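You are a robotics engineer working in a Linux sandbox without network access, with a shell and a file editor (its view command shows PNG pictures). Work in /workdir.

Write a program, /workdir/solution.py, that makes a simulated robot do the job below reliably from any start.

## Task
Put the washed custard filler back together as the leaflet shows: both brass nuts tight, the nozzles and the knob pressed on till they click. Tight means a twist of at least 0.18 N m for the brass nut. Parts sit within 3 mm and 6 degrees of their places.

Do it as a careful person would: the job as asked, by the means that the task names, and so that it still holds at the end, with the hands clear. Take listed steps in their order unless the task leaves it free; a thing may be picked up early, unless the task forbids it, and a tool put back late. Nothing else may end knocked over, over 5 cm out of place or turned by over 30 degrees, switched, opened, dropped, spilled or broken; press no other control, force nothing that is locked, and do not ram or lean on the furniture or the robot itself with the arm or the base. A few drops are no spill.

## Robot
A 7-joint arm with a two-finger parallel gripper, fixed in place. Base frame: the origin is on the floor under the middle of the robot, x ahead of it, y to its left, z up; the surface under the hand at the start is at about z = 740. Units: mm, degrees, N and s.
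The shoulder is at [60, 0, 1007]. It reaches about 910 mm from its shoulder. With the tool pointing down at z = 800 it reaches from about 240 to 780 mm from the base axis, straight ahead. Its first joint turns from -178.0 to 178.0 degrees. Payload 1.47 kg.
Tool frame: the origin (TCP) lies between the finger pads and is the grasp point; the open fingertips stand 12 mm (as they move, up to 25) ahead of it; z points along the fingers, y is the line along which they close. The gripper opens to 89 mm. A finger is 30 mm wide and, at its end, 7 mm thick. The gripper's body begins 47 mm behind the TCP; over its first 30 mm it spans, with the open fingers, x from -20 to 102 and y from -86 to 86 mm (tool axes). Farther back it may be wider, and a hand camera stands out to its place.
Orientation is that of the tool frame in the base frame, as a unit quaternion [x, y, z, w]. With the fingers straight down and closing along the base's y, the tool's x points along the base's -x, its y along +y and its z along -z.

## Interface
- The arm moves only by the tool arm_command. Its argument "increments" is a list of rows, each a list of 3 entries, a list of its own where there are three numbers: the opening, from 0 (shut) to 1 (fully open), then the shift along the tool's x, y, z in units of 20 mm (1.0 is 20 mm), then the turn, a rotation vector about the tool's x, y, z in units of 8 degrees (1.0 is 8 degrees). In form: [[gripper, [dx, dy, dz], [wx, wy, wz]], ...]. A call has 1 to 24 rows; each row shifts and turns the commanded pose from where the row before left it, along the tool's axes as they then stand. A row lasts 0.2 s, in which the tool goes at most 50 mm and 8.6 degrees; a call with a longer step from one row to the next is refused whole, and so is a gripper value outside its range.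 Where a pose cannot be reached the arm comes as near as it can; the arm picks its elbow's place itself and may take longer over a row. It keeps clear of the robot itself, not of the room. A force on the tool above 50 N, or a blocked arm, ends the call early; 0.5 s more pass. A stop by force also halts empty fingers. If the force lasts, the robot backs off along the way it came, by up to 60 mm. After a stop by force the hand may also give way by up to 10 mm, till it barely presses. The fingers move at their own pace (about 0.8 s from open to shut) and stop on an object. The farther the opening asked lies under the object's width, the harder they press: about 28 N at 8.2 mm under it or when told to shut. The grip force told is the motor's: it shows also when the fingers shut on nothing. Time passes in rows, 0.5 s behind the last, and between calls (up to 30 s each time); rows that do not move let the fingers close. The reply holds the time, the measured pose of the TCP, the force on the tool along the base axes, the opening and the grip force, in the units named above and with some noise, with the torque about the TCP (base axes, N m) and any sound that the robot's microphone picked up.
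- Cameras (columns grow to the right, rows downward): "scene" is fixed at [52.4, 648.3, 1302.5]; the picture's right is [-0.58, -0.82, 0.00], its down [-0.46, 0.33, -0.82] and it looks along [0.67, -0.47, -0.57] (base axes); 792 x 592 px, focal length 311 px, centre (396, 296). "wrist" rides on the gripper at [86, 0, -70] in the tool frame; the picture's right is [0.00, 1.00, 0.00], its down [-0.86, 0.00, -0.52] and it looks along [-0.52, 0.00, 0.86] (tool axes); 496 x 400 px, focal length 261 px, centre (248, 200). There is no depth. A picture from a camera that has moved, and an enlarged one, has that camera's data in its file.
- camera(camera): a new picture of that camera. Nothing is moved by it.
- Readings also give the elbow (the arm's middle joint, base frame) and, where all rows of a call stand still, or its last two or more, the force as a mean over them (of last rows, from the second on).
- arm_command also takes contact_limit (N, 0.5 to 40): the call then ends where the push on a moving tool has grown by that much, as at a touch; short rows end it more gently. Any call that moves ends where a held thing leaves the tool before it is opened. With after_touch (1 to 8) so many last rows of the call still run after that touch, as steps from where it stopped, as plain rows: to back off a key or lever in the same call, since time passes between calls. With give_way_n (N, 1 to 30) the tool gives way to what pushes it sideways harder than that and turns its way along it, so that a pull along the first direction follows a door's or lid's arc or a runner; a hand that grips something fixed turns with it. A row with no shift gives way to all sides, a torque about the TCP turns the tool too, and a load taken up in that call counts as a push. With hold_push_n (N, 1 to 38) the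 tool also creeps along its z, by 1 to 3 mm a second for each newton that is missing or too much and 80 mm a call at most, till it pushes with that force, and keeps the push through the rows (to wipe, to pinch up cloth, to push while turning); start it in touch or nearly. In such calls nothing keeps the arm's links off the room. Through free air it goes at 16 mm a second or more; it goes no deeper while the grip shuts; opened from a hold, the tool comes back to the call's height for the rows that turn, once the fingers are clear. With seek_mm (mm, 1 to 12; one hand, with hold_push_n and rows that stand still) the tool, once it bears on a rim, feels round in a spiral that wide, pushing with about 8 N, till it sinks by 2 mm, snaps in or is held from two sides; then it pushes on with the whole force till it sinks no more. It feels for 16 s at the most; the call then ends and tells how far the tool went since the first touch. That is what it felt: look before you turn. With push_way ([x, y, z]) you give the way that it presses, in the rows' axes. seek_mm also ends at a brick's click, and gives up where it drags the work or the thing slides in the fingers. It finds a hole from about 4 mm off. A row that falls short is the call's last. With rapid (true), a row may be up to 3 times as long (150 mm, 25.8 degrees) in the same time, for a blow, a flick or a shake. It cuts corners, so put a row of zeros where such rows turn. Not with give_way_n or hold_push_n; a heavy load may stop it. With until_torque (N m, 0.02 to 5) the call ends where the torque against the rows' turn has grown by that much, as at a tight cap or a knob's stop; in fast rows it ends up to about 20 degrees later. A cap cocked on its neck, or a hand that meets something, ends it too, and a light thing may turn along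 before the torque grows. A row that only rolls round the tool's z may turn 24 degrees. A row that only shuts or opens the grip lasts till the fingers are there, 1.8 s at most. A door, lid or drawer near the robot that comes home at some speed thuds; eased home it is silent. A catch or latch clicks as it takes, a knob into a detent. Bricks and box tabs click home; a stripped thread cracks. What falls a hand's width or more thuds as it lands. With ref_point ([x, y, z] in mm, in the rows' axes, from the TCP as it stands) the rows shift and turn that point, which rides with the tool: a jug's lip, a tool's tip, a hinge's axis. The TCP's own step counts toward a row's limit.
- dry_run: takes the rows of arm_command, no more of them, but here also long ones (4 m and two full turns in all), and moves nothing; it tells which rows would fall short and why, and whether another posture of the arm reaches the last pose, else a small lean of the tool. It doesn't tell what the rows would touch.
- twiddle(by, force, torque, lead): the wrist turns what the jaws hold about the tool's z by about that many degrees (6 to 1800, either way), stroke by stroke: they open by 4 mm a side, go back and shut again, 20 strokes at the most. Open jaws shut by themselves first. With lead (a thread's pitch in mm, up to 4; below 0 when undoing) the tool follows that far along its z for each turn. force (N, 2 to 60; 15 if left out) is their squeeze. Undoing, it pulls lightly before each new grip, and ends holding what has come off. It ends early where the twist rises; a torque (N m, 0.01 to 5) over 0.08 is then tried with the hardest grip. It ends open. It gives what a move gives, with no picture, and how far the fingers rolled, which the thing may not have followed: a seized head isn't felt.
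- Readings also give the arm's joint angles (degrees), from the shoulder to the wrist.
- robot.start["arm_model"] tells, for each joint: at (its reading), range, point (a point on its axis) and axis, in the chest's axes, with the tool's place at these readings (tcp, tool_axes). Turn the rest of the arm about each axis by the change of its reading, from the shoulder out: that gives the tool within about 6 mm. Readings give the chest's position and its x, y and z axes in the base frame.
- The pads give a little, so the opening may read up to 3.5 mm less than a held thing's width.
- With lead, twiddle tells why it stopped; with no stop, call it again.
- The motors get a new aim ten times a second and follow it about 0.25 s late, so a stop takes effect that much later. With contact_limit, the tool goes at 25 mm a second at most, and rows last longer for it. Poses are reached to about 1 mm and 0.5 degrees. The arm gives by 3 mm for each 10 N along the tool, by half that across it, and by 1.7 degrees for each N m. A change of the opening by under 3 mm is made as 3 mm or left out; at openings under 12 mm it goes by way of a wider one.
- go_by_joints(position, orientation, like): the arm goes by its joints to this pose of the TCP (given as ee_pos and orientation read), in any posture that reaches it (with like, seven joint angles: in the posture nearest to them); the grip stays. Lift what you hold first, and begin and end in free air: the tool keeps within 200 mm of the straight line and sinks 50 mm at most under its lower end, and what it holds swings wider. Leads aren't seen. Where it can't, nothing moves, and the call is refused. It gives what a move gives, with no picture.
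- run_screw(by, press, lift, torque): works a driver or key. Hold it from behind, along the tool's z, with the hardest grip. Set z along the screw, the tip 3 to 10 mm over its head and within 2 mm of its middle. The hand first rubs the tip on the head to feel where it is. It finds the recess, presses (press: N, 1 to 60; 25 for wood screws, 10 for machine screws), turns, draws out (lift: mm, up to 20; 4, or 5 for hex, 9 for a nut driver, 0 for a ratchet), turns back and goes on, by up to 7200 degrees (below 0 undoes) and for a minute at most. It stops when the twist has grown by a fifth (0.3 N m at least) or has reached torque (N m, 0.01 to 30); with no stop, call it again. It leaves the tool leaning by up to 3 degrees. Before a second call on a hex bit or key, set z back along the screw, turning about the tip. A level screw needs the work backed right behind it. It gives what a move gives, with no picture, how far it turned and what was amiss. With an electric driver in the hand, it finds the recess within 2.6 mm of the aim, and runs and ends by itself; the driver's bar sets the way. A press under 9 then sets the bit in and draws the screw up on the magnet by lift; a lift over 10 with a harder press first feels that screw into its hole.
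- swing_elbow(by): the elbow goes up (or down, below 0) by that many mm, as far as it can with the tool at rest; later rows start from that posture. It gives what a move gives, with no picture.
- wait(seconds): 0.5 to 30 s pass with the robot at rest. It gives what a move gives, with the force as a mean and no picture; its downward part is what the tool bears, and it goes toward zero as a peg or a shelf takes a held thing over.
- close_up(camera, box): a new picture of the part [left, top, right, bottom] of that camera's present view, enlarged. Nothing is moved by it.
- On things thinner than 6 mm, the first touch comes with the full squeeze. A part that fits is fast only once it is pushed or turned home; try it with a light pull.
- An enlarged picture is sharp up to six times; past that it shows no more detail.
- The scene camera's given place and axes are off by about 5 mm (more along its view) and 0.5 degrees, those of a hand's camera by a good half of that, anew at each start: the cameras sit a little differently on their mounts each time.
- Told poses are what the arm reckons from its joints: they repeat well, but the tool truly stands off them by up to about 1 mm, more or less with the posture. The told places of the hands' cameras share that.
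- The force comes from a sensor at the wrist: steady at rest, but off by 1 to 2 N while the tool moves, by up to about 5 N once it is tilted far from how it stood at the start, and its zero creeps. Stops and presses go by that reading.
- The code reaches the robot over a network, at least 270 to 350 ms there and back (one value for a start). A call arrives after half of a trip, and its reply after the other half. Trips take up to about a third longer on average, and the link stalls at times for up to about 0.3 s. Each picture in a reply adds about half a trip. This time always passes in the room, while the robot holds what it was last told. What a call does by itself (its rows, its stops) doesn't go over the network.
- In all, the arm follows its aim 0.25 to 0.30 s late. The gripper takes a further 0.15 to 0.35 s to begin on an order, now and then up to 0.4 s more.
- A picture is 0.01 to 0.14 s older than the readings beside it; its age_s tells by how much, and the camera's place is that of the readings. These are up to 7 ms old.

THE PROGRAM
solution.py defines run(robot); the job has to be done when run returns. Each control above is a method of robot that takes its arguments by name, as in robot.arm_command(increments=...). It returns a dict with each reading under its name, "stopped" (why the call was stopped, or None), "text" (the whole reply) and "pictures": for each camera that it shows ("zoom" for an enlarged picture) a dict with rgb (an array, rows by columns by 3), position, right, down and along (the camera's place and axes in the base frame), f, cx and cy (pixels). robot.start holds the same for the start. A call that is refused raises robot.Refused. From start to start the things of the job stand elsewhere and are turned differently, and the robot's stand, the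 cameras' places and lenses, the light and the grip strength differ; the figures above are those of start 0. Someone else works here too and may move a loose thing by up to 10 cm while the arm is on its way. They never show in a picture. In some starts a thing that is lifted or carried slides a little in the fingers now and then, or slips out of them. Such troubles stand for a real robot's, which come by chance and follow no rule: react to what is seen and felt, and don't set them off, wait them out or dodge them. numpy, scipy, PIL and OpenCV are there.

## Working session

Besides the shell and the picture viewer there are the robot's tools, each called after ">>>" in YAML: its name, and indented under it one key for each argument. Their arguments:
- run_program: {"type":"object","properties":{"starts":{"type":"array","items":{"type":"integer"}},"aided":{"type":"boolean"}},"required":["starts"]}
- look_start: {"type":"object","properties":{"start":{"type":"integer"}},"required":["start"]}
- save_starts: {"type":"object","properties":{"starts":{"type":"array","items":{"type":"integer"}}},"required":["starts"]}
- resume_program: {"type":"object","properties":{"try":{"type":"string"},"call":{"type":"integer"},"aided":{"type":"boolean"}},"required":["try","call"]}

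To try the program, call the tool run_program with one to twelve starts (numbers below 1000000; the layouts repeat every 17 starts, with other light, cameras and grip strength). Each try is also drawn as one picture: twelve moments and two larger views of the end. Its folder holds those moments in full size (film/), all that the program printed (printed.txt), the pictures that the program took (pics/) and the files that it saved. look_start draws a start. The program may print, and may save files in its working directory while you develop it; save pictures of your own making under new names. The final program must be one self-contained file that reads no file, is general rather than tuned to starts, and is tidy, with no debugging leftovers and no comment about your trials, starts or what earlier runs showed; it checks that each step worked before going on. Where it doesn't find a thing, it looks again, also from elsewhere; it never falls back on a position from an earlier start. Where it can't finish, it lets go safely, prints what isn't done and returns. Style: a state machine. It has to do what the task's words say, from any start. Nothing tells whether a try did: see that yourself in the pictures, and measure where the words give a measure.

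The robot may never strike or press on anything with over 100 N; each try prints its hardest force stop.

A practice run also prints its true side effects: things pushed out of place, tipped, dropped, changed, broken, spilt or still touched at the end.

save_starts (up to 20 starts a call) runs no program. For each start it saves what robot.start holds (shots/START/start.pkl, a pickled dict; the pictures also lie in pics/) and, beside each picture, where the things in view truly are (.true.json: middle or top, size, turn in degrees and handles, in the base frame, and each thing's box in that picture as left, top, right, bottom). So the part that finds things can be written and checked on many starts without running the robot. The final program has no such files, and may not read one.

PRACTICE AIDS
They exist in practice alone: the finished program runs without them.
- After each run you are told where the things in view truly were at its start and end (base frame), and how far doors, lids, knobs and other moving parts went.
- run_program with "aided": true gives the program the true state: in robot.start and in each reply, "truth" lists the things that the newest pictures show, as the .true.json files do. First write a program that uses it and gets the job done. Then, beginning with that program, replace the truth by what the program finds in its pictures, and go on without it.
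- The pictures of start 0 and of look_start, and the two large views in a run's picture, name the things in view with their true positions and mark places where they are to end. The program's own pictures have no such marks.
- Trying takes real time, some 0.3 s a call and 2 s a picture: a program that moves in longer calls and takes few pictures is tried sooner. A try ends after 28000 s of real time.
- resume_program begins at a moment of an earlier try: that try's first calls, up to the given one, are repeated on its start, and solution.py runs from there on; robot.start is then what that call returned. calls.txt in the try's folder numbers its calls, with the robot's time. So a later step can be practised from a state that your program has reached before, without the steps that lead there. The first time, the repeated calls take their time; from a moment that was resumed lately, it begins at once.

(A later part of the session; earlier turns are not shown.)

View /tmp/a.png

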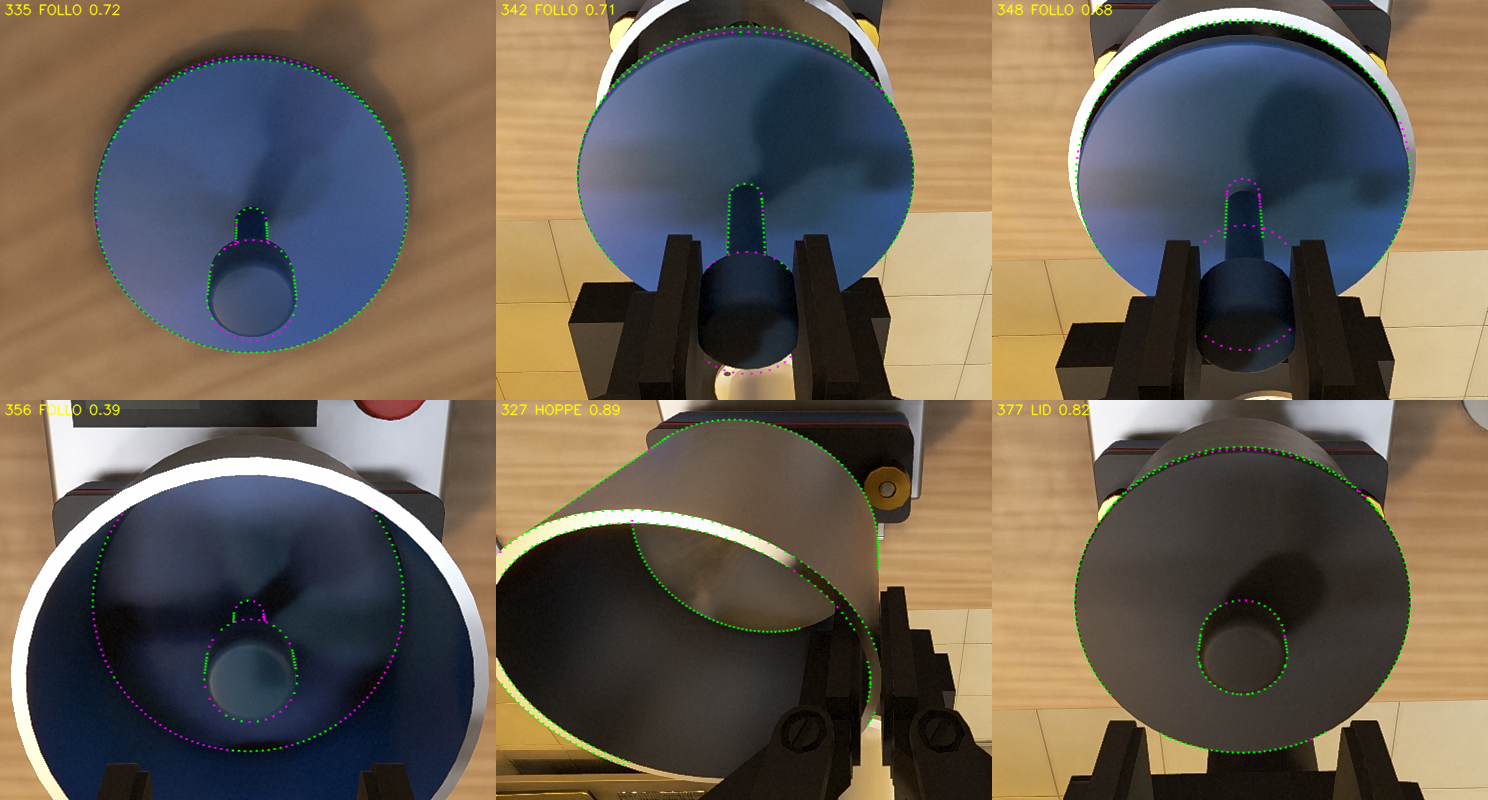

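```bash
cd /workdir && ls && wc -l src/*.py dev/*.py && cat build.py && cat dev/hook.py
```

```text
build.py
dev
ed.py
lg.py
pics
runs
shots
show.py
solution.py
src
start0
tile.py
   90 src/10_geometry.py
  179 src/20_solids.py
  177 src/30_parts.py
  194 src/40_fit.py
  112 src/50_search.py
  105 src/60_world.py
  101 src/70_arm.py
   79 src/80_plan.py
  196 src/90_machine.py
   41 dev/arm0.py
    5 dev/data.py
   20 dev/env.py
  108 dev/hook.py
   39 dev/lib0.py
   40 dev/meas.py
   39 dev/meas2.py
   18 dev/rect.py
   20 dev/t_search.py
   16 dev/t_survey.py
 1579 total
import glob,sys
head='"""Puts the custard filler back together, in the order of its leaflet."""\n'
src=head+''.join(open(f).read() for f in sorted(glob.glob('/workdir/src/*.py')))
args=dict(a.split('=',1) for a in sys.argv[1:] if '=' in a)
if 'final' not in sys.argv:
    D={'live':True}
    if 'until' in args: D['until']=int(args['until'])
    if 'resume' in args:
        r,c=args['resume'].split(':'); D['resume']=sorted(glob.glob(f'/workdir/runs/{r}*/s/{c}*.pkl'))[0]; print(D['resume'])
    if 'code' in args: D['code']=open(args['code']).read()
    src+=f'\n\nDEV = {D!r}\n'+open('/workdir/dev/hook.py').read()
open('/workdir/solution.py','w').write(src)
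compile(src,'solution.py','exec')


# ================================================================ DEV HOOKS (not part of the final program)
import pickle as _pk, os as _os, time as _time, sys as _sys, re as _re, traceback as _tb, io as _io
from PIL import Image as _Im
np.set_printoptions(precision=2, suppress=True, linewidth=200)
cv2.setNumThreads(1)
_LOG = open('log.txt', 'w', buffering=1) if DEV.get('live') else None
_S = dict(calls=0, pic=0, state='', clock=0, job=None)
def log(*a):
    print(*a, file=_LOG)
def pstr(P):
    return f"{P[:3,3]} {rotvec(P)}"
class _Spy:
    def __init__(s, r): s._r = r; s.start = r.start; s.Refused = r.Refused
    def __getattr__(s, name):
        f = getattr(s._r, name)
        def g(**kw):
            r = f(**kw); _S['calls'] += 1
            opts = {k: (np.round(v, 2).tolist()) for k, v in kw.items() if k not in ('increments', 'camera', 'box')}
            if 'clock' in r:
                _S['clock'] = r['clock']
                known = ('clock', 'ee_pos', 'orientation', 'contact_force', 'mean force', 'torque', 'gripper_width', 'grasp_force', 'joint angles', 'elbow', 'chest', 'joints allow')
                extra = ' | '.join(l for l in r['text'].splitlines() if l.strip() and not l.startswith(known))
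                log(f"   #{_S['calls']} t{r['clock']} {name}[{len(kw.get('increments', []))}] {opts or ''} p{r['ee_pos']} F{r.get('mean force', r['contact_force'])} T{r['torque']} w{r['gripper_width']} g{r['grasp_force']} J7 {r['joint angles'][6]} :: {extra}")
            elif 'truth' in r: _S['truth'] = r['truth']
            return r
        return g
_look = Arm.look
def _look2(self, *a, **k):
    v = _look(self, *a, **k); v.n = _S['calls']
    _os.makedirs('v', exist_ok=True)
    _pk.dump(dict(rgb=v.rgb.astype('u1'), position=v.told[:3, 3], right=v.told[:3, 0], down=v.told[:3, 1], along=v.told[:3, 2], f=v.focal, cx=v.centre[0] + .5, cy=v.centre[1] + .5, pose=self.pose, w=self.width, corr=self.correction), open(f'v/{v.n}.pkl', 'wb'))
    return v
_KINDS = {k: v for k, v in list(globals().items()) if isinstance(v, Kind)}
_fit = Fit.__init__
_FITS = []
def _fit2(self, views, shape, guess, *a, **k):
    _fit(self, views, shape, guess, *a, **k)
    if _S['state'] in ('sweep', 'take_stock'): return
    name = ([n for n, v in _KINDS.items() if v.shape is shape] + ['?'])[0]
    n = [getattr(v, 'n', -1) for v in views]
    log(f"      fit {name} v{n} score {self.score:.2f} n{sum(len(t.edges) for t in self.traces)} at {carry(self.pose, shape.middle)} moved {carry(self.pose, shape.middle) - carry(guess, shape.middle)} {rotvec(self.pose @ inverse(guess))}")
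    for t in self.traces:
        _FITS.append(dict(n=getattr(t.view, 'n', -1), name=name, state=_S['state'], pose=self.pose, guess=guess, score=self.score, px=t.view.project(carry(self.pose, t.edges[:, 0])).astype('f4'), w=t.match(self.pose, 0.4)[1].astype('f2')))
_GLOBAL = {}
for _k, _v in list(globals().items()):
    if isinstance(_v, Shape): _GLOBAL[_k] = _v
    if isinstance(_v, Kind): _GLOBAL[_k] = _v; _GLOBAL[_k + '.shape'] = _v.shape
for _i, _v in enumerate(STEPS): _GLOBAL[f'step{_i}'] = _v
_IDS = {id(v): k for k, v in _GLOBAL.items()}
class _P(_pk.Pickler):
    def persistent_id(s, o):
        if isinstance(o, _Spy): return 'robot'
        if isinstance(o, View) and hasattr(o, 'n'): return ('view', getattr(o, 'dir', _os.getcwd()), o.n, o.pose.tolist())
        return _IDS.get(id(o))
def load_view(d, n):
    p = _pk.load(open(f'{d}/v/{n}.pkl', 'rb')); v = View(p, p['corr'], fingers(p['pose'], p['w'])); v.n, v.dir, v.tool = n, d, p['pose']
    return v
class _U(_pk.Unpickler):
    robot = None
    def persistent_load(s, k):
        if k == 'robot': return s.robot
        if isinstance(k, tuple):
            v = load_view(k[1], k[2]); v.pose = np.array(k[3]); return v
        return _GLOBAL[k]
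    def find_class(s, m, n):
        return globals()[n] if n in ('Job', 'Arm', 'World', 'Thing', 'Grip', 'View', 'Step') else super().find_class(m, n)
def _save(job, name):
    import types
    m = types.ModuleType('solmod'); _sys.modules['solmod'] = m
    for c in (Job, Arm, World, Thing, Grip, View, Step): c.__module__ = 'solmod'; setattr(m, c.__name__, c)
    _os.makedirs('s', exist_ok=True)
    _P(open(f"s/{_S['calls']}_{name}.pkl", 'wb')).dump(job)
    _pk.dump(_FITS, open('fits.pkl', 'wb'))
def load_job(path, robot=None):
    u = _U(open(path, 'rb')); u.robot = robot
    return u.load()
def run(robot):
    Arm.look = _look2; Fit.__init__ = _fit2
    robot = _Spy(robot); t0 = _time.time()
    if DEV.get('resume'):
        job = load_job(DEV['resume'], robot); base = _os.path.basename(DEV['resume'])[:-4].split('_', 1)
        _S['calls'] = int(base[0]); state = getattr(job, base[1])
        if 'ee_pos' in robot.start: job.arm.read(robot.start)
    else:
        job = Job(robot); state = job.sweep
    if DEV.get('code'):
        env = dict(globals(), job=job, arm=job.arm, robot=robot, state=state); exec(DEV['code'], env); state = env['state']
    try:
        while state:
            _S['state'] = name = state.__name__
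            _save(job, name)
            done = len(STEPS) - len(job.steps)
            if name == 'choose' and done >= DEV.get('until', 99): break
            extra = ''
            if job.hold is not None and job.steps:
                try: extra = f"hold-vs-nominal {pstr(job.hold @ job.grip.tool)} to-seat {pstr(inverse(job.host.pose @ job.seat) @ job.arm.pose @ job.hold)}"
                except Exception: pass
            log(f"== {name} step {done} {job.steps[0].kind.name if job.steps else ''} call {_S['calls']} t{_S['clock']} real {_time.time() - t0:.0f} cpu {_time.process_time():.0f} {extra}")
            state = job.advance(state) if hasattr(job, 'advance') else state()
            if name == 'take_stock':
                for t in job.world.things: log('   ', t.kind.name, round(t.score, 2), t.middle, round(heading(t.pose[:3, 0])), round(angle_between(t.pose[:3, 2], UP)))
                log('    correction', pstr(job.arm.correction))
    except Exception:
        log(_tb.format_exc()); print(_tb.format_exc()[-600:])
    _save(job, 'end')
    print('left', len(job.steps), 't', _S['clock'], 'real', round(_time.time() - t0), 'cpu', round(_time.process_time()))
```

```bash
cd /workdir && cat src/00* src/10* src/20* 2>/dev/null
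```

```text
import cv2
import numpy as np
from scipy import ndimage
from scipy.spatial.transform import Rotation

TABLE = 740.0
SHOULDER = np.array([60.0, 0.0, 1007.0])
EYE = np.array([86.0, 0.0, -70.0])
FULL_OPENING = 88.9
LONGEST_STRETCH = 636.0
UP = np.array([0.0, 0.0, 1.0])


# ---------------------------------------------------------------- poses (4 x 4, mm and degrees)

def shift(x=0.0, y=0.0, z=0.0):
    pose = np.eye(4)
    pose[:3, 3] = x, y, z
    return pose


def turn(x=0.0, y=0.0, z=0.0):
    pose = np.eye(4)
    pose[:3, :3] = cv2.Rodrigues(np.radians([x, y, z]))[0]
    return pose


def inverse(pose):
    out = np.eye(4)
    out[:3, :3] = pose[:3, :3].T
    out[:3, 3] = -pose[:3, 3] @ pose[:3, :3]
    return out


def carry(pose, points):
    return np.asarray(points, float) @ pose[:3, :3].T + pose[:3, 3]


def rotvec(pose):
    return Rotation.from_matrix(pose[:3, :3]).as_rotvec(degrees=True)


def length(v):
    return np.linalg.norm(v, axis=-1)


def unit(v):
    v = np.asarray(v, float)
    return v / (length(v)[..., None] + 1e-12)


def wrap(angle, period=360.0):
    return (angle + period / 2) % period - period / 2


def heading(v):
    return float(np.degrees(np.arctan2(v[1], v[0])))


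def angle_between(a, b):
    return float(np.degrees(np.arccos(np.clip(unit(a) @ unit(b), -1, 1))))


def swing(a, b):
    """The shortest turn that takes direction a to direction b."""
    return turn(*unit(np.cross(a, b)) * angle_between(a, b))


def about(point, rotation):
    return shift(*point) @ rotation @ shift(*-np.asarray(point, float))


def blend(a, b, share):
    return shift(*share * (b - a)[:3, 3]) @ a @ turn(*share * rotvec(inverse(a) @ b))


def to_polar(pose):
    """A tool pose as bearing, radius, height, lean (two numbers) and roll, seen from the shoulder."""
    offset = pose[:3, 3] - SHOULDER
    local = turn(z=-heading(offset)) @ pose
    lean = swing(-UP, local[:3, 2])
    roll = heading((inverse(lean) @ local)[:3, 0])
    return np.array([heading(offset), length(offset[:2]), pose[2, 3], *rotvec(lean)[:2], roll])


def from_polar(polar):
    bearing, radius, height, lean_x, lean_y, roll = polar
    return (shift(*SHOULDER[:2]) @ turn(z=bearing) @ shift(radius, 0, height)
            @ turn(lean_x, lean_y) @ turn(z=roll) @ turn(x=180))


# ---------------------------------------------------------------- solid models

def arc(radius, x=0.0, y=0.0, start=0.0, end=360.0, steps=48):
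    angles = np.radians(np.linspace(start, end, steps, endpoint=abs(end - start) < 360))
    return np.stack([x + radius * np.cos(angles), y + radius * np.sin(angles)], axis=1)


def rectangle(x0, x1, y0, y1, corner=0.0, steps=7):
    corners = np.array([(x1, y1), (x0, y1), (x0, y0), (x1, y0)], float)
    if not corner:
        return corners
    centres = corners - corner * np.array([(1, 1), (-1, 1), (-1, -1), (1, -1)])
    return np.vstack([arc(corner, *c, 90 * i, 90 * i + 90, steps) for i, c in enumerate(centres)])


def side_normals(loop):
    sides = np.roll(loop, -1, axis=0) - loop
    return unit(np.stack([sides[:, 1], -sides[:, 0]], axis=1))


def walk(loop, spacing):
    """Evenly spaced points round a closed outline, with the outward normals."""
    sides = np.roll(loop, -1, axis=0) - loop
    ends = np.cumsum(length(sides))
    at = fractions(ends[-1], spacing, 12) * ends[-1]
    side = np.searchsorted(ends, at)
    return loop[side] + sides[side] + unit(sides[side]) * (at - ends[side])[:, None], side_normals(loop)[side]


def fractions(span, spacing, least=1):
    count = max(least, int(round(span / spacing)))
    return (np.arange(count) + 0.5) / count


def with_z(xy, z):
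    xy = np.atleast_2d(xy)
    return np.column_stack([xy, np.broadcast_to(z, len(xy))])


def edge_rows(points, tangents, normals_a, normals_b):
    return np.stack(np.broadcast_arrays(points, tangents, normals_a, normals_b), axis=1)


class Section:
    """Signed distance to a flat figure whose outline runs anticlockwise and whose holes run clockwise."""
    CELL, BORDER = 0.25, 20.0

    def __init__(self, loops):
        self.origin = loops[0].min(axis=0) - self.BORDER
        self.cells = np.ceil((np.ptp(loops[0], axis=0) + 2 * self.BORDER) / self.CELL).astype(int)
        inside = np.zeros(self.cells[::-1], np.uint8)
        cv2.fillPoly(inside, [np.round((p - self.origin) / self.CELL).astype(np.int32) for p in loops], 1)
        outward, inward = (cv2.distanceTransform(m, cv2.DIST_L2, 5) for m in (1 - inside, inside))
        self.field = (outward - inward + inside) * self.CELL

    def distance(self, xy):
        cell = (xy - self.origin) / self.CELL
        within = np.clip(cell, 0, self.cells - 1)
        index = (within + 0.5).astype(int)
        return self.field[index[..., 1], index[..., 0]] + length(cell - within) * self.CELL


class Prism:
    """A flat figure drawn out along z. An edge row holds a point, the tangent and both face normals."""

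    def __init__(self, outline, z0, z1, holes=(), spacing=2.0):
        loops = [np.asarray(outline, float)] + [hole[::-1] for hole in holes]
        self.section = Section(loops)
        self.low, self.high = np.append(loops[0].min(axis=0), z0), np.append(loops[0].max(axis=0), z1)
        rows = []
        for loop in loops:
            points, normals = walk(loop, spacing)
            normals = with_z(normals, 0)
            rows += [edge_rows(with_z(points, z), np.cross(UP, normals), normals, cap)
                     for z, cap in ((z0, -UP), (z1, UP))]
            faces = with_z(side_normals(loop), 0)
            rows += [edge_rows(with_z(loop, z0 + (z1 - z0) * f), UP, faces, np.roll(faces, 1, axis=0))
                     for f in fractions(z1 - z0, spacing)]
        self.edges = np.concatenate(rows)

    def distance(self, points):
        height = np.maximum(self.low[2] - points[..., 2], points[..., 2] - self.high[2])
        return np.maximum(self.section.distance(points[..., :2]), height)


class Turned:
    """A (radius, z) profile swept round a vertical axis, or round a rectangular core of half sizes `core`."""

    def __init__(self, profile, centre=(0, 0), core=(0, 0), spacing=2.0):
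        profile = np.asarray(profile, float)
        self.centre, self.core = np.array(centre, float), np.array(core, float)
        self.section = Section([np.where(profile[:, :1] > 0, profile, profile - (5, 0))])
        self.low = np.append(self.centre - self.core - profile[:, 0].max(), profile[:, 1].min())
        self.high = np.append(self.centre + self.core + profile[:, 0].max(), profile[:, 1].max())
        slopes = side_normals(profile)
        spokes, before, after = (arc(1, start=a, end=a + 360, steps=72) for a in (2.5, 0, 5))
        rows = []
        for i, (radius, z) in enumerate(profile):
            step = profile[(i + 1) % len(profile)] - profile[i]
            if radius > 0:
                (x0, y0), (x1, y1) = self.centre - self.core - radius, self.centre + self.core + radius
                points, out = walk(rectangle(x0, x1, y0, y1, radius, 25), spacing)
                faces = [with_z(out * s[0], s[1]) for s in (slopes[i - 1], slopes[i])]
                rows.append(edge_rows(with_z(points, z), np.cross(UP, with_z(out, 0)), *faces))
            if radius > 0 and abs(step[1]) > 0.9:
                for f in fractions(length(step), spacing):
                    r, h = profile[i] + f * step
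                    points = with_z(self.centre + np.sign(spokes) * self.core + spokes * r, h)
                    faces = [with_z(out * slopes[i, 0], slopes[i, 1]) for out in (before, after)]
                    rows.append(edge_rows(points, unit(with_z(spokes * step[0], step[1])), *faces))
        self.edges = np.concatenate(rows)

    def distance(self, points):
        radius = length(np.maximum(np.abs(points[..., :2] - self.centre) - self.core, 0))
        return self.section.distance(np.stack([radius, points[..., 2]], axis=-1))


class Moved:
    """A solid set at another pose."""

    def __init__(self, solid, pose):
        self.solid, self.back = solid, inverse(pose)
        self.edges = solid.edges @ pose[:3, :3].T
        self.edges[:, 0] += pose[:3, 3]
        corners = carry(pose, box_corners(solid))
        self.low, self.high = corners.min(axis=0), corners.max(axis=0)

    def distance(self, points):
        return self.solid.distance(carry(self.back, points))


def box_corners(body):
    return np.stack(np.meshgrid(*zip(body.low, body.high)), axis=-1).reshape(-1, 3)


class Shape:
    """A rigid body made of solids."""

    def __init__(self, *solids):
        self.solids = solids
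        self.low = np.min([s.low for s in solids], axis=0)
        self.high = np.max([s.high for s in solids], axis=0)
        self.middle = (self.low + self.high) / 2
        edges = np.concatenate([s.edges for s in solids])
        self.edges = edges[self.distance(edges[:, 0]) > -0.4]
        self.sharp = np.sum(self.edges[:, 2] * self.edges[:, 3], axis=1) < 0.85
        points = self.edges[:, 0]
        self.radius = length(points - self.middle).max()
        self.skin = points[np.unique(np.round(points / 5), axis=0, return_index=True)[1]]

    def distance(self, points):
        return np.min([s.distance(points) for s in self.solids], axis=0)

    def hides(self, points, eye, margin=-0.2):
        """Which of the points this body hides from the eye (all in the body's frame)."""
        hidden = np.zeros(len(points), bool)
        reach = length(eye - points)
        rays = unit(eye - points) + 1e-9
        for solid in self.solids:
            a, b = (solid.low - margin - points) / rays, (solid.high + margin - points) / rays
            near = np.maximum(np.minimum(a, b).max(axis=1), 0.8)
            far = np.minimum(np.maximum(a, b).min(axis=1), reach)
            test = np.flatnonzero((near < far) & ~hidden)
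            if len(test):
                span = (far - near)[test, None]
                along = near[test, None] + span * fractions(min(span.max(), 90), 1.5, 3)
                samples = points[test, None] + along[..., None] * rays[test, None]
                hidden[test] = solid.distance(samples).min(axis=1) < margin
        return hidden

    def contours(self, eye):
        """The edge rows seen from the eye, and which of them are silhouettes."""
        facing = np.einsum("nk,nfk->nf", eye - self.edges[:, 0], self.edges[:, 2:]) > 0
        silhouette = facing[:, 0] != facing[:, 1]
        index = np.flatnonzero(silhouette | (self.sharp & facing[:, 0]))
        index = index[~self.hides(self.edges[index, 0], eye)]
        return self.edges[index], silhouette[index]
```

```bash
cd /workdir && cat src/30*
```

```text
# ---------------------------------------------------------------- the hand

def fingertip(opening):
    """How far the fingertips stand ahead of the TCP; the linkage swings them forward as it shuts."""
    return np.sqrt(55.0 ** 2 - (opening / 2 - 8.94) ** 2) - 29.74


def rod(radius, z0, z1, chamfer=0.0):
    top = [(radius, z1 - chamfer), (radius - chamfer, z1)] if chamfer else [(radius, z1)]
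    return [(0, z0), (radius, z0), *top, (0, z1)]


def pebble(radius, z0, z1, fillet):
    return np.vstack([[(0, z0)], arc(fillet, radius - fillet, z0 + fillet, -90, 0, 5),
                      arc(fillet, radius - fillet, z1 - fillet, 0, 90, 5), [(0, z1)]])


def block(x0, x1, y0, y1, z0, z1, spacing=8.0):
    return Prism(rectangle(x0, x1, y0, y1), z0, z1, spacing=spacing)


def side_view(outline, half_width):
    """A prism from an outline in the y-z plane."""
    return Moved(Prism(outline, -half_width, half_width, spacing=8), turn(z=90) @ turn(x=90))


FINGER = Shape(block(-15, 15, 0, 7, -22, 0, 4), block(-16, 16, 0, 13, -45, -18, 5),
               side_view([(0, -45), (5, -53), (24, -68), (33, -61), (18, -40)], 17))
KNUCKLE = Shape(side_view([(-6, -6), (44, 4), (51, 13), (41, 45), (30, 45)], 9))
PALM = Shape(block(-20, 20, -46, 46, -80, -47), block(-29, 29, -52, 52, -115, -80),
             block(-38, 38, -48, 48, -150, -115), block(-60, -30, -20, 20, -150, -92),
             block(72, 114, -17, 17, -100, -62), block(38, 72, -10, 10, -140, -95),
             Turned(rod(48, -220, -150), spacing=12), Turned(rod(55, -300, -220), spacing=12))


def fingers(tool, opening):
    return [(FINGER, tool @ turn(z=side) @ shift(0, opening / 2, fingertip(opening))) for side in (0, 180)]


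def knuckles(tool, opening):
    angle = 40.2 - np.degrees(np.arcsin((opening / 2 - 8.94) / 55))
    return [(KNUCKLE, tool @ turn(z=side) @ shift(0, 35, -91) @ turn(x=angle)) for side in (0, 180)]


class Grip:
    """A way to hold a part: `tool` is the tool's pose in the part's frame.

    The pads pinch at the origin of `frame`, closing along its y, and reach `depth` mm past it along its z."""

    def __init__(self, frame, width, depth, lean=0.0, cost=0.0, gape=14.0):
        past = (depth - 15 * abs(np.sin(np.radians(lean)))) / np.cos(np.radians(lean))
        self.tool = frame @ turn(y=lean) @ shift(z=past - fingertip(width))
        self.pinch = frame[:3, 3]
        self.width, self.opening, self.cost = width, width + gape, cost + abs(lean) / 20


def grips(height, width, depth, yaws, leans=(0,), radius=0.0, **options):
    """Grips from above, at `radius` from the part's axis, with the camera on either side."""
    return [Grip(turn(z=yaw) @ shift(0, radius, height) @ turn(z=side) @ turn(x=180), width, depth, lean, **options)
            for yaw in yaws for side in ((0, 180) if radius else (0,)) for lean in leans]


# ---------------------------------------------------------------- the things on the table

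class Kind:
    """A sort of thing: its shape and colour, the poses in which it can lie, and how it may be held.

    It looks the same after every `period` degrees about its z; 0 means that it is round."""

    def __init__(self, name, shape, colour, period, holds=(), rests=(np.eye(4),), count=1, flips=False):
        self.name, self.shape, self.colour, self.period = name, shape, colour, period
        self.grips, self.count, self.flips = list(holds), count, flips
        self.rests = [shift(z=-carry(rest, shape.edges[:, 0])[:, 2].min()) @ rest for rest in rests]
        self.rests = [shift(*-carry(rest, shape.middle)[:2]) @ rest for rest in self.rests]
        self.spins = [turn(z=angle) for angle in np.arange(0, 360, period or 15)]

    def yaws(self, pose, step):
        """The turns about the vertical that make the thing look different from how it lies."""
        return np.arange(0, (self.period or 1) if abs(pose[2, 2]) > 0.99 else 360, step)


def pump_plate(thickness, *holes):
    return Prism(rectangle(-73, 73, -29, 29, 8), 0, thickness, [arc(4.6, 58), arc(4.6, -58), *holes])


def pump_chamber(radius):
    waist = np.degrees(np.arccos(17 / radius))
    return np.vstack([arc(radius, 17, 0, waist - 180, 180 - waist, 40)[:-1],
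                      arc(radius, -17, 0, waist, 360 - waist, 40)[:-1]])


def lobes():
    return arc(1, steps=120) * (16 + 4.5 * np.cos(4 * np.radians(np.arange(0, 360, 3))))[:, None]


ALL_ROUND = range(0, 360, 15)
LEANS = (0, 12, -12, 22, -22, 32, -32, 42, -42)

TABLE_TOP = Kind("table", Shape(Turned(rod(2, 0, 1), core=(498, 273), spacing=8)), "wood", 180)
LEAFLET = Kind("leaflet", Shape(block(-212, 212, -6, 6, 0, 8, 4)), "light", 180)
LEAFLET_BOARD = Shape(side_view([(-12, 0), (190, 0), (190, 280), (150, 280)], 215))
WALL = Shape(block(-600, 600, 275, 335, 0, 800, 200))
STAND = Kind("hopper stand", Shape(Turned([(0, 0), (40, 0), (40, 5), (22, 5), (22, 19), (18, 19), (18, 5), (0, 5)])),
             "grey", 0)
BASE = Kind("filler base", Shape(
    Turned(pebble(3, 5, 80, 3), (0, 30), (82, 62), 3), block(-72, 28, 50, 86, 78, 80.1, 1.5),
    Turned(rod(4, 80, 138, 1), (-58, 0)), Turned(rod(4, 80, 138, 1), (58, 0)), Turned(rod(3, 80, 91, 0.6), (55, 68)),
    Prism(arc(6.2, -17, 0, 45, 405, 4), 80, 106), Prism(arc(6.2, 17, 0, steps=4), 80, 106),
    Prism(rectangle(-62, 62, -105, -35), 11, 17, [rectangle(-57, 57, -102, -42)], 4),
    block(-61, 61, -104, -35, 5, 11, 30), block(-40, 40, 0, 60, 0, 5, 30)), "light", 360)

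KNOB = Kind("dose knob", Shape(Turned(pebble(15, 0, 18, 1.2), spacing=1)), "red", 0,
            grips(10, 30, 7, ALL_ROUND, LEANS[:5]))
TRAY = Kind("drip tray", Shape(Turned(np.vstack([[(0, 0)], arc(2.5, 4.5, 2.5, -90, 0, 5), arc(1, 6, 19, 0, 180, 9),
                                                 arc(2, 3, 4.4, 0, -90, 5), [(0, 2.4)]]), core=(48, 21))), "dark", 180,
            grips(14, 3, 6, (0, 180), LEANS[:3], radius=26.5, gape=17))
WEAR_PLATE = Kind("wear plate", Shape(pump_plate(6, arc(7, 17), arc(7, -17))), "light", 180,
                  grips(3, 58, 3.5, (0, 180)) + grips(3, 58, 2, (0, 180), LEANS[:3], cost=1), flips=True)
ROTOR = Kind("lobe rotor", Shape(Prism(lobes(), 0, 22, [rectangle(-5, 5, -5, 5)], 1.2)), "light", 90,
             grips(14, 32, 8, (45, 135, 225, 315), LEANS[:5]), count=2, flips=True)
HOUSING = Kind("pump housing", Shape(pump_plate(24, pump_chamber(22.2)), *[
    Moved(Turned(rod(5, 0, 13, 1), spacing=1), shift(x, -29, 12) @ turn(x=90)) for x in (-30, 30)]), "blue", 360,
    grips(14, 58, 9, (0, 180), LEANS[:5]))
GASKET = Kind("pump gasket", Shape(pump_plate(4, pump_chamber(22.2))), "red", 180,
              grips(2, 58, 4, (0, 180)) + grips(2, 58, 1.2, (0, 180), LEANS[:3], cost=1), flips=True)
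COVER = Kind("pump cover", Shape(pump_plate(8, arc(12)),
                                 Turned([(17, 7), (22, 7), (22, 24), (18.5, 24), (17, 22.5)])), "dark", 180,
             grips(16, 44, 6.5, ALL_ROUND, LEANS[:5]))
NUT = Kind("brass nut", Shape(Prism(arc(12.9, steps=12), 0, 14, [arc(4.7, steps=12)], 1)), "brass", 30,
           grips(8, 25, 5.5, range(15, 360, 30)), count=2, flips=True)
NOZZLE = Kind("filling nozzle", Shape(Prism(arc(9.55, 0, 0, 22.5, 382.5, 8), 0, 17.7, [arc(5.4, steps=16)], 1.2),
                                      Turned([(0, 17.7), (8.8, 17.7), (4, 28.5), (2.9, 72), (0, 72)], spacing=1.2)),
              "light", 45,
              [Grip(turn(z=spin) @ shift(z=18) @ turn(y=90) @ turn(z=side), 17.6, 6.5, lean)
               for spin in range(0, 360, 45) for side in (0, 180) for lean in (0, 5, -5, 15, -15)],
              rests=[turn(x=96)], count=2)
HOPPER = Kind("hopper", Shape(Turned([(13, 0), (16, 0), (16, 20), (52, 50), (52, 120), (49, 120), (49, 51.5),
                                      (13, 21.5)])), "other", 0,
              grips(108, 3, 12, ALL_ROUND, LEANS, radius=50, gape=19), rests=[np.eye(4), turn(x=90)])
FOLLOWER = Kind("follower plate", Shape(Turned([(0, 0), (47.5, 0), (47.5, 5), (4.6, 5), (4.6, 43), (0, 43)]),
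                                        Turned(pebble(11, 42, 58, 2))), "blue", 0,
                grips(50, 22, 12, ALL_ROUND, LEANS))
LID = Kind("hopper lid", Shape(Turned([(0, 0), (47.5, 0), (47.5, 6), (54, 6), (54, 10), (7, 10), (7, 19), (0, 19)]),
                               Turned(pebble(13, 18, 34, 3))), "dark", 0,
           grips(26, 26, 11, ALL_ROUND, LEANS))
PARTS = (HOUSING, GASKET, FOLLOWER, WEAR_PLATE, LID, COVER, TRAY, KNOB, HOPPER, ROTOR, NUT, NOZZLE)


class Step:
    """A part's seat in the frame of the thing that takes it.

    The part meets that thing `lead_in` mm before it is home; the last `firm` mm have to be pressed or screwed."""

    def __init__(self, kind, host, seat, lead_in, firm=0):
        self.kind, self.host, self.seat, self.lead_in, self.firm = kind, host, seat, lead_in, firm


STEPS = (
    Step(KNOB, BASE, shift(55, 68, 80.5), 10, 1),
    Step(TRAY, BASE, shift(0, -72, 11), 6),
    Step(WEAR_PLATE, BASE, shift(z=80), 58),
    Step(ROTOR, BASE, shift(-17, 0, 86), 20),
    Step(ROTOR, BASE, shift(17, 0, 86) @ turn(z=45), 20),
    Step(HOUSING, BASE, shift(z=86), 52),
    Step(GASKET, BASE, shift(z=110), 28),
    Step(COVER, BASE, shift(z=114), 24),
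    Step(NUT, BASE, shift(-58, 0, 122), 16, 7),
    Step(NUT, BASE, shift(58, 0, 122), 16, 7),
    Step(NOZZLE, HOUSING, shift(-30, -29, 12) @ turn(x=90), 13, 2),
    Step(NOZZLE, HOUSING, shift(30, -29, 12) @ turn(x=90), 13, 2),
    Step(HOPPER, COVER, shift(z=8), 16),
    Step(FOLLOWER, HOPPER, shift(z=50.5), 70),
    Step(LID, HOPPER, shift(z=114), 6),
)
```

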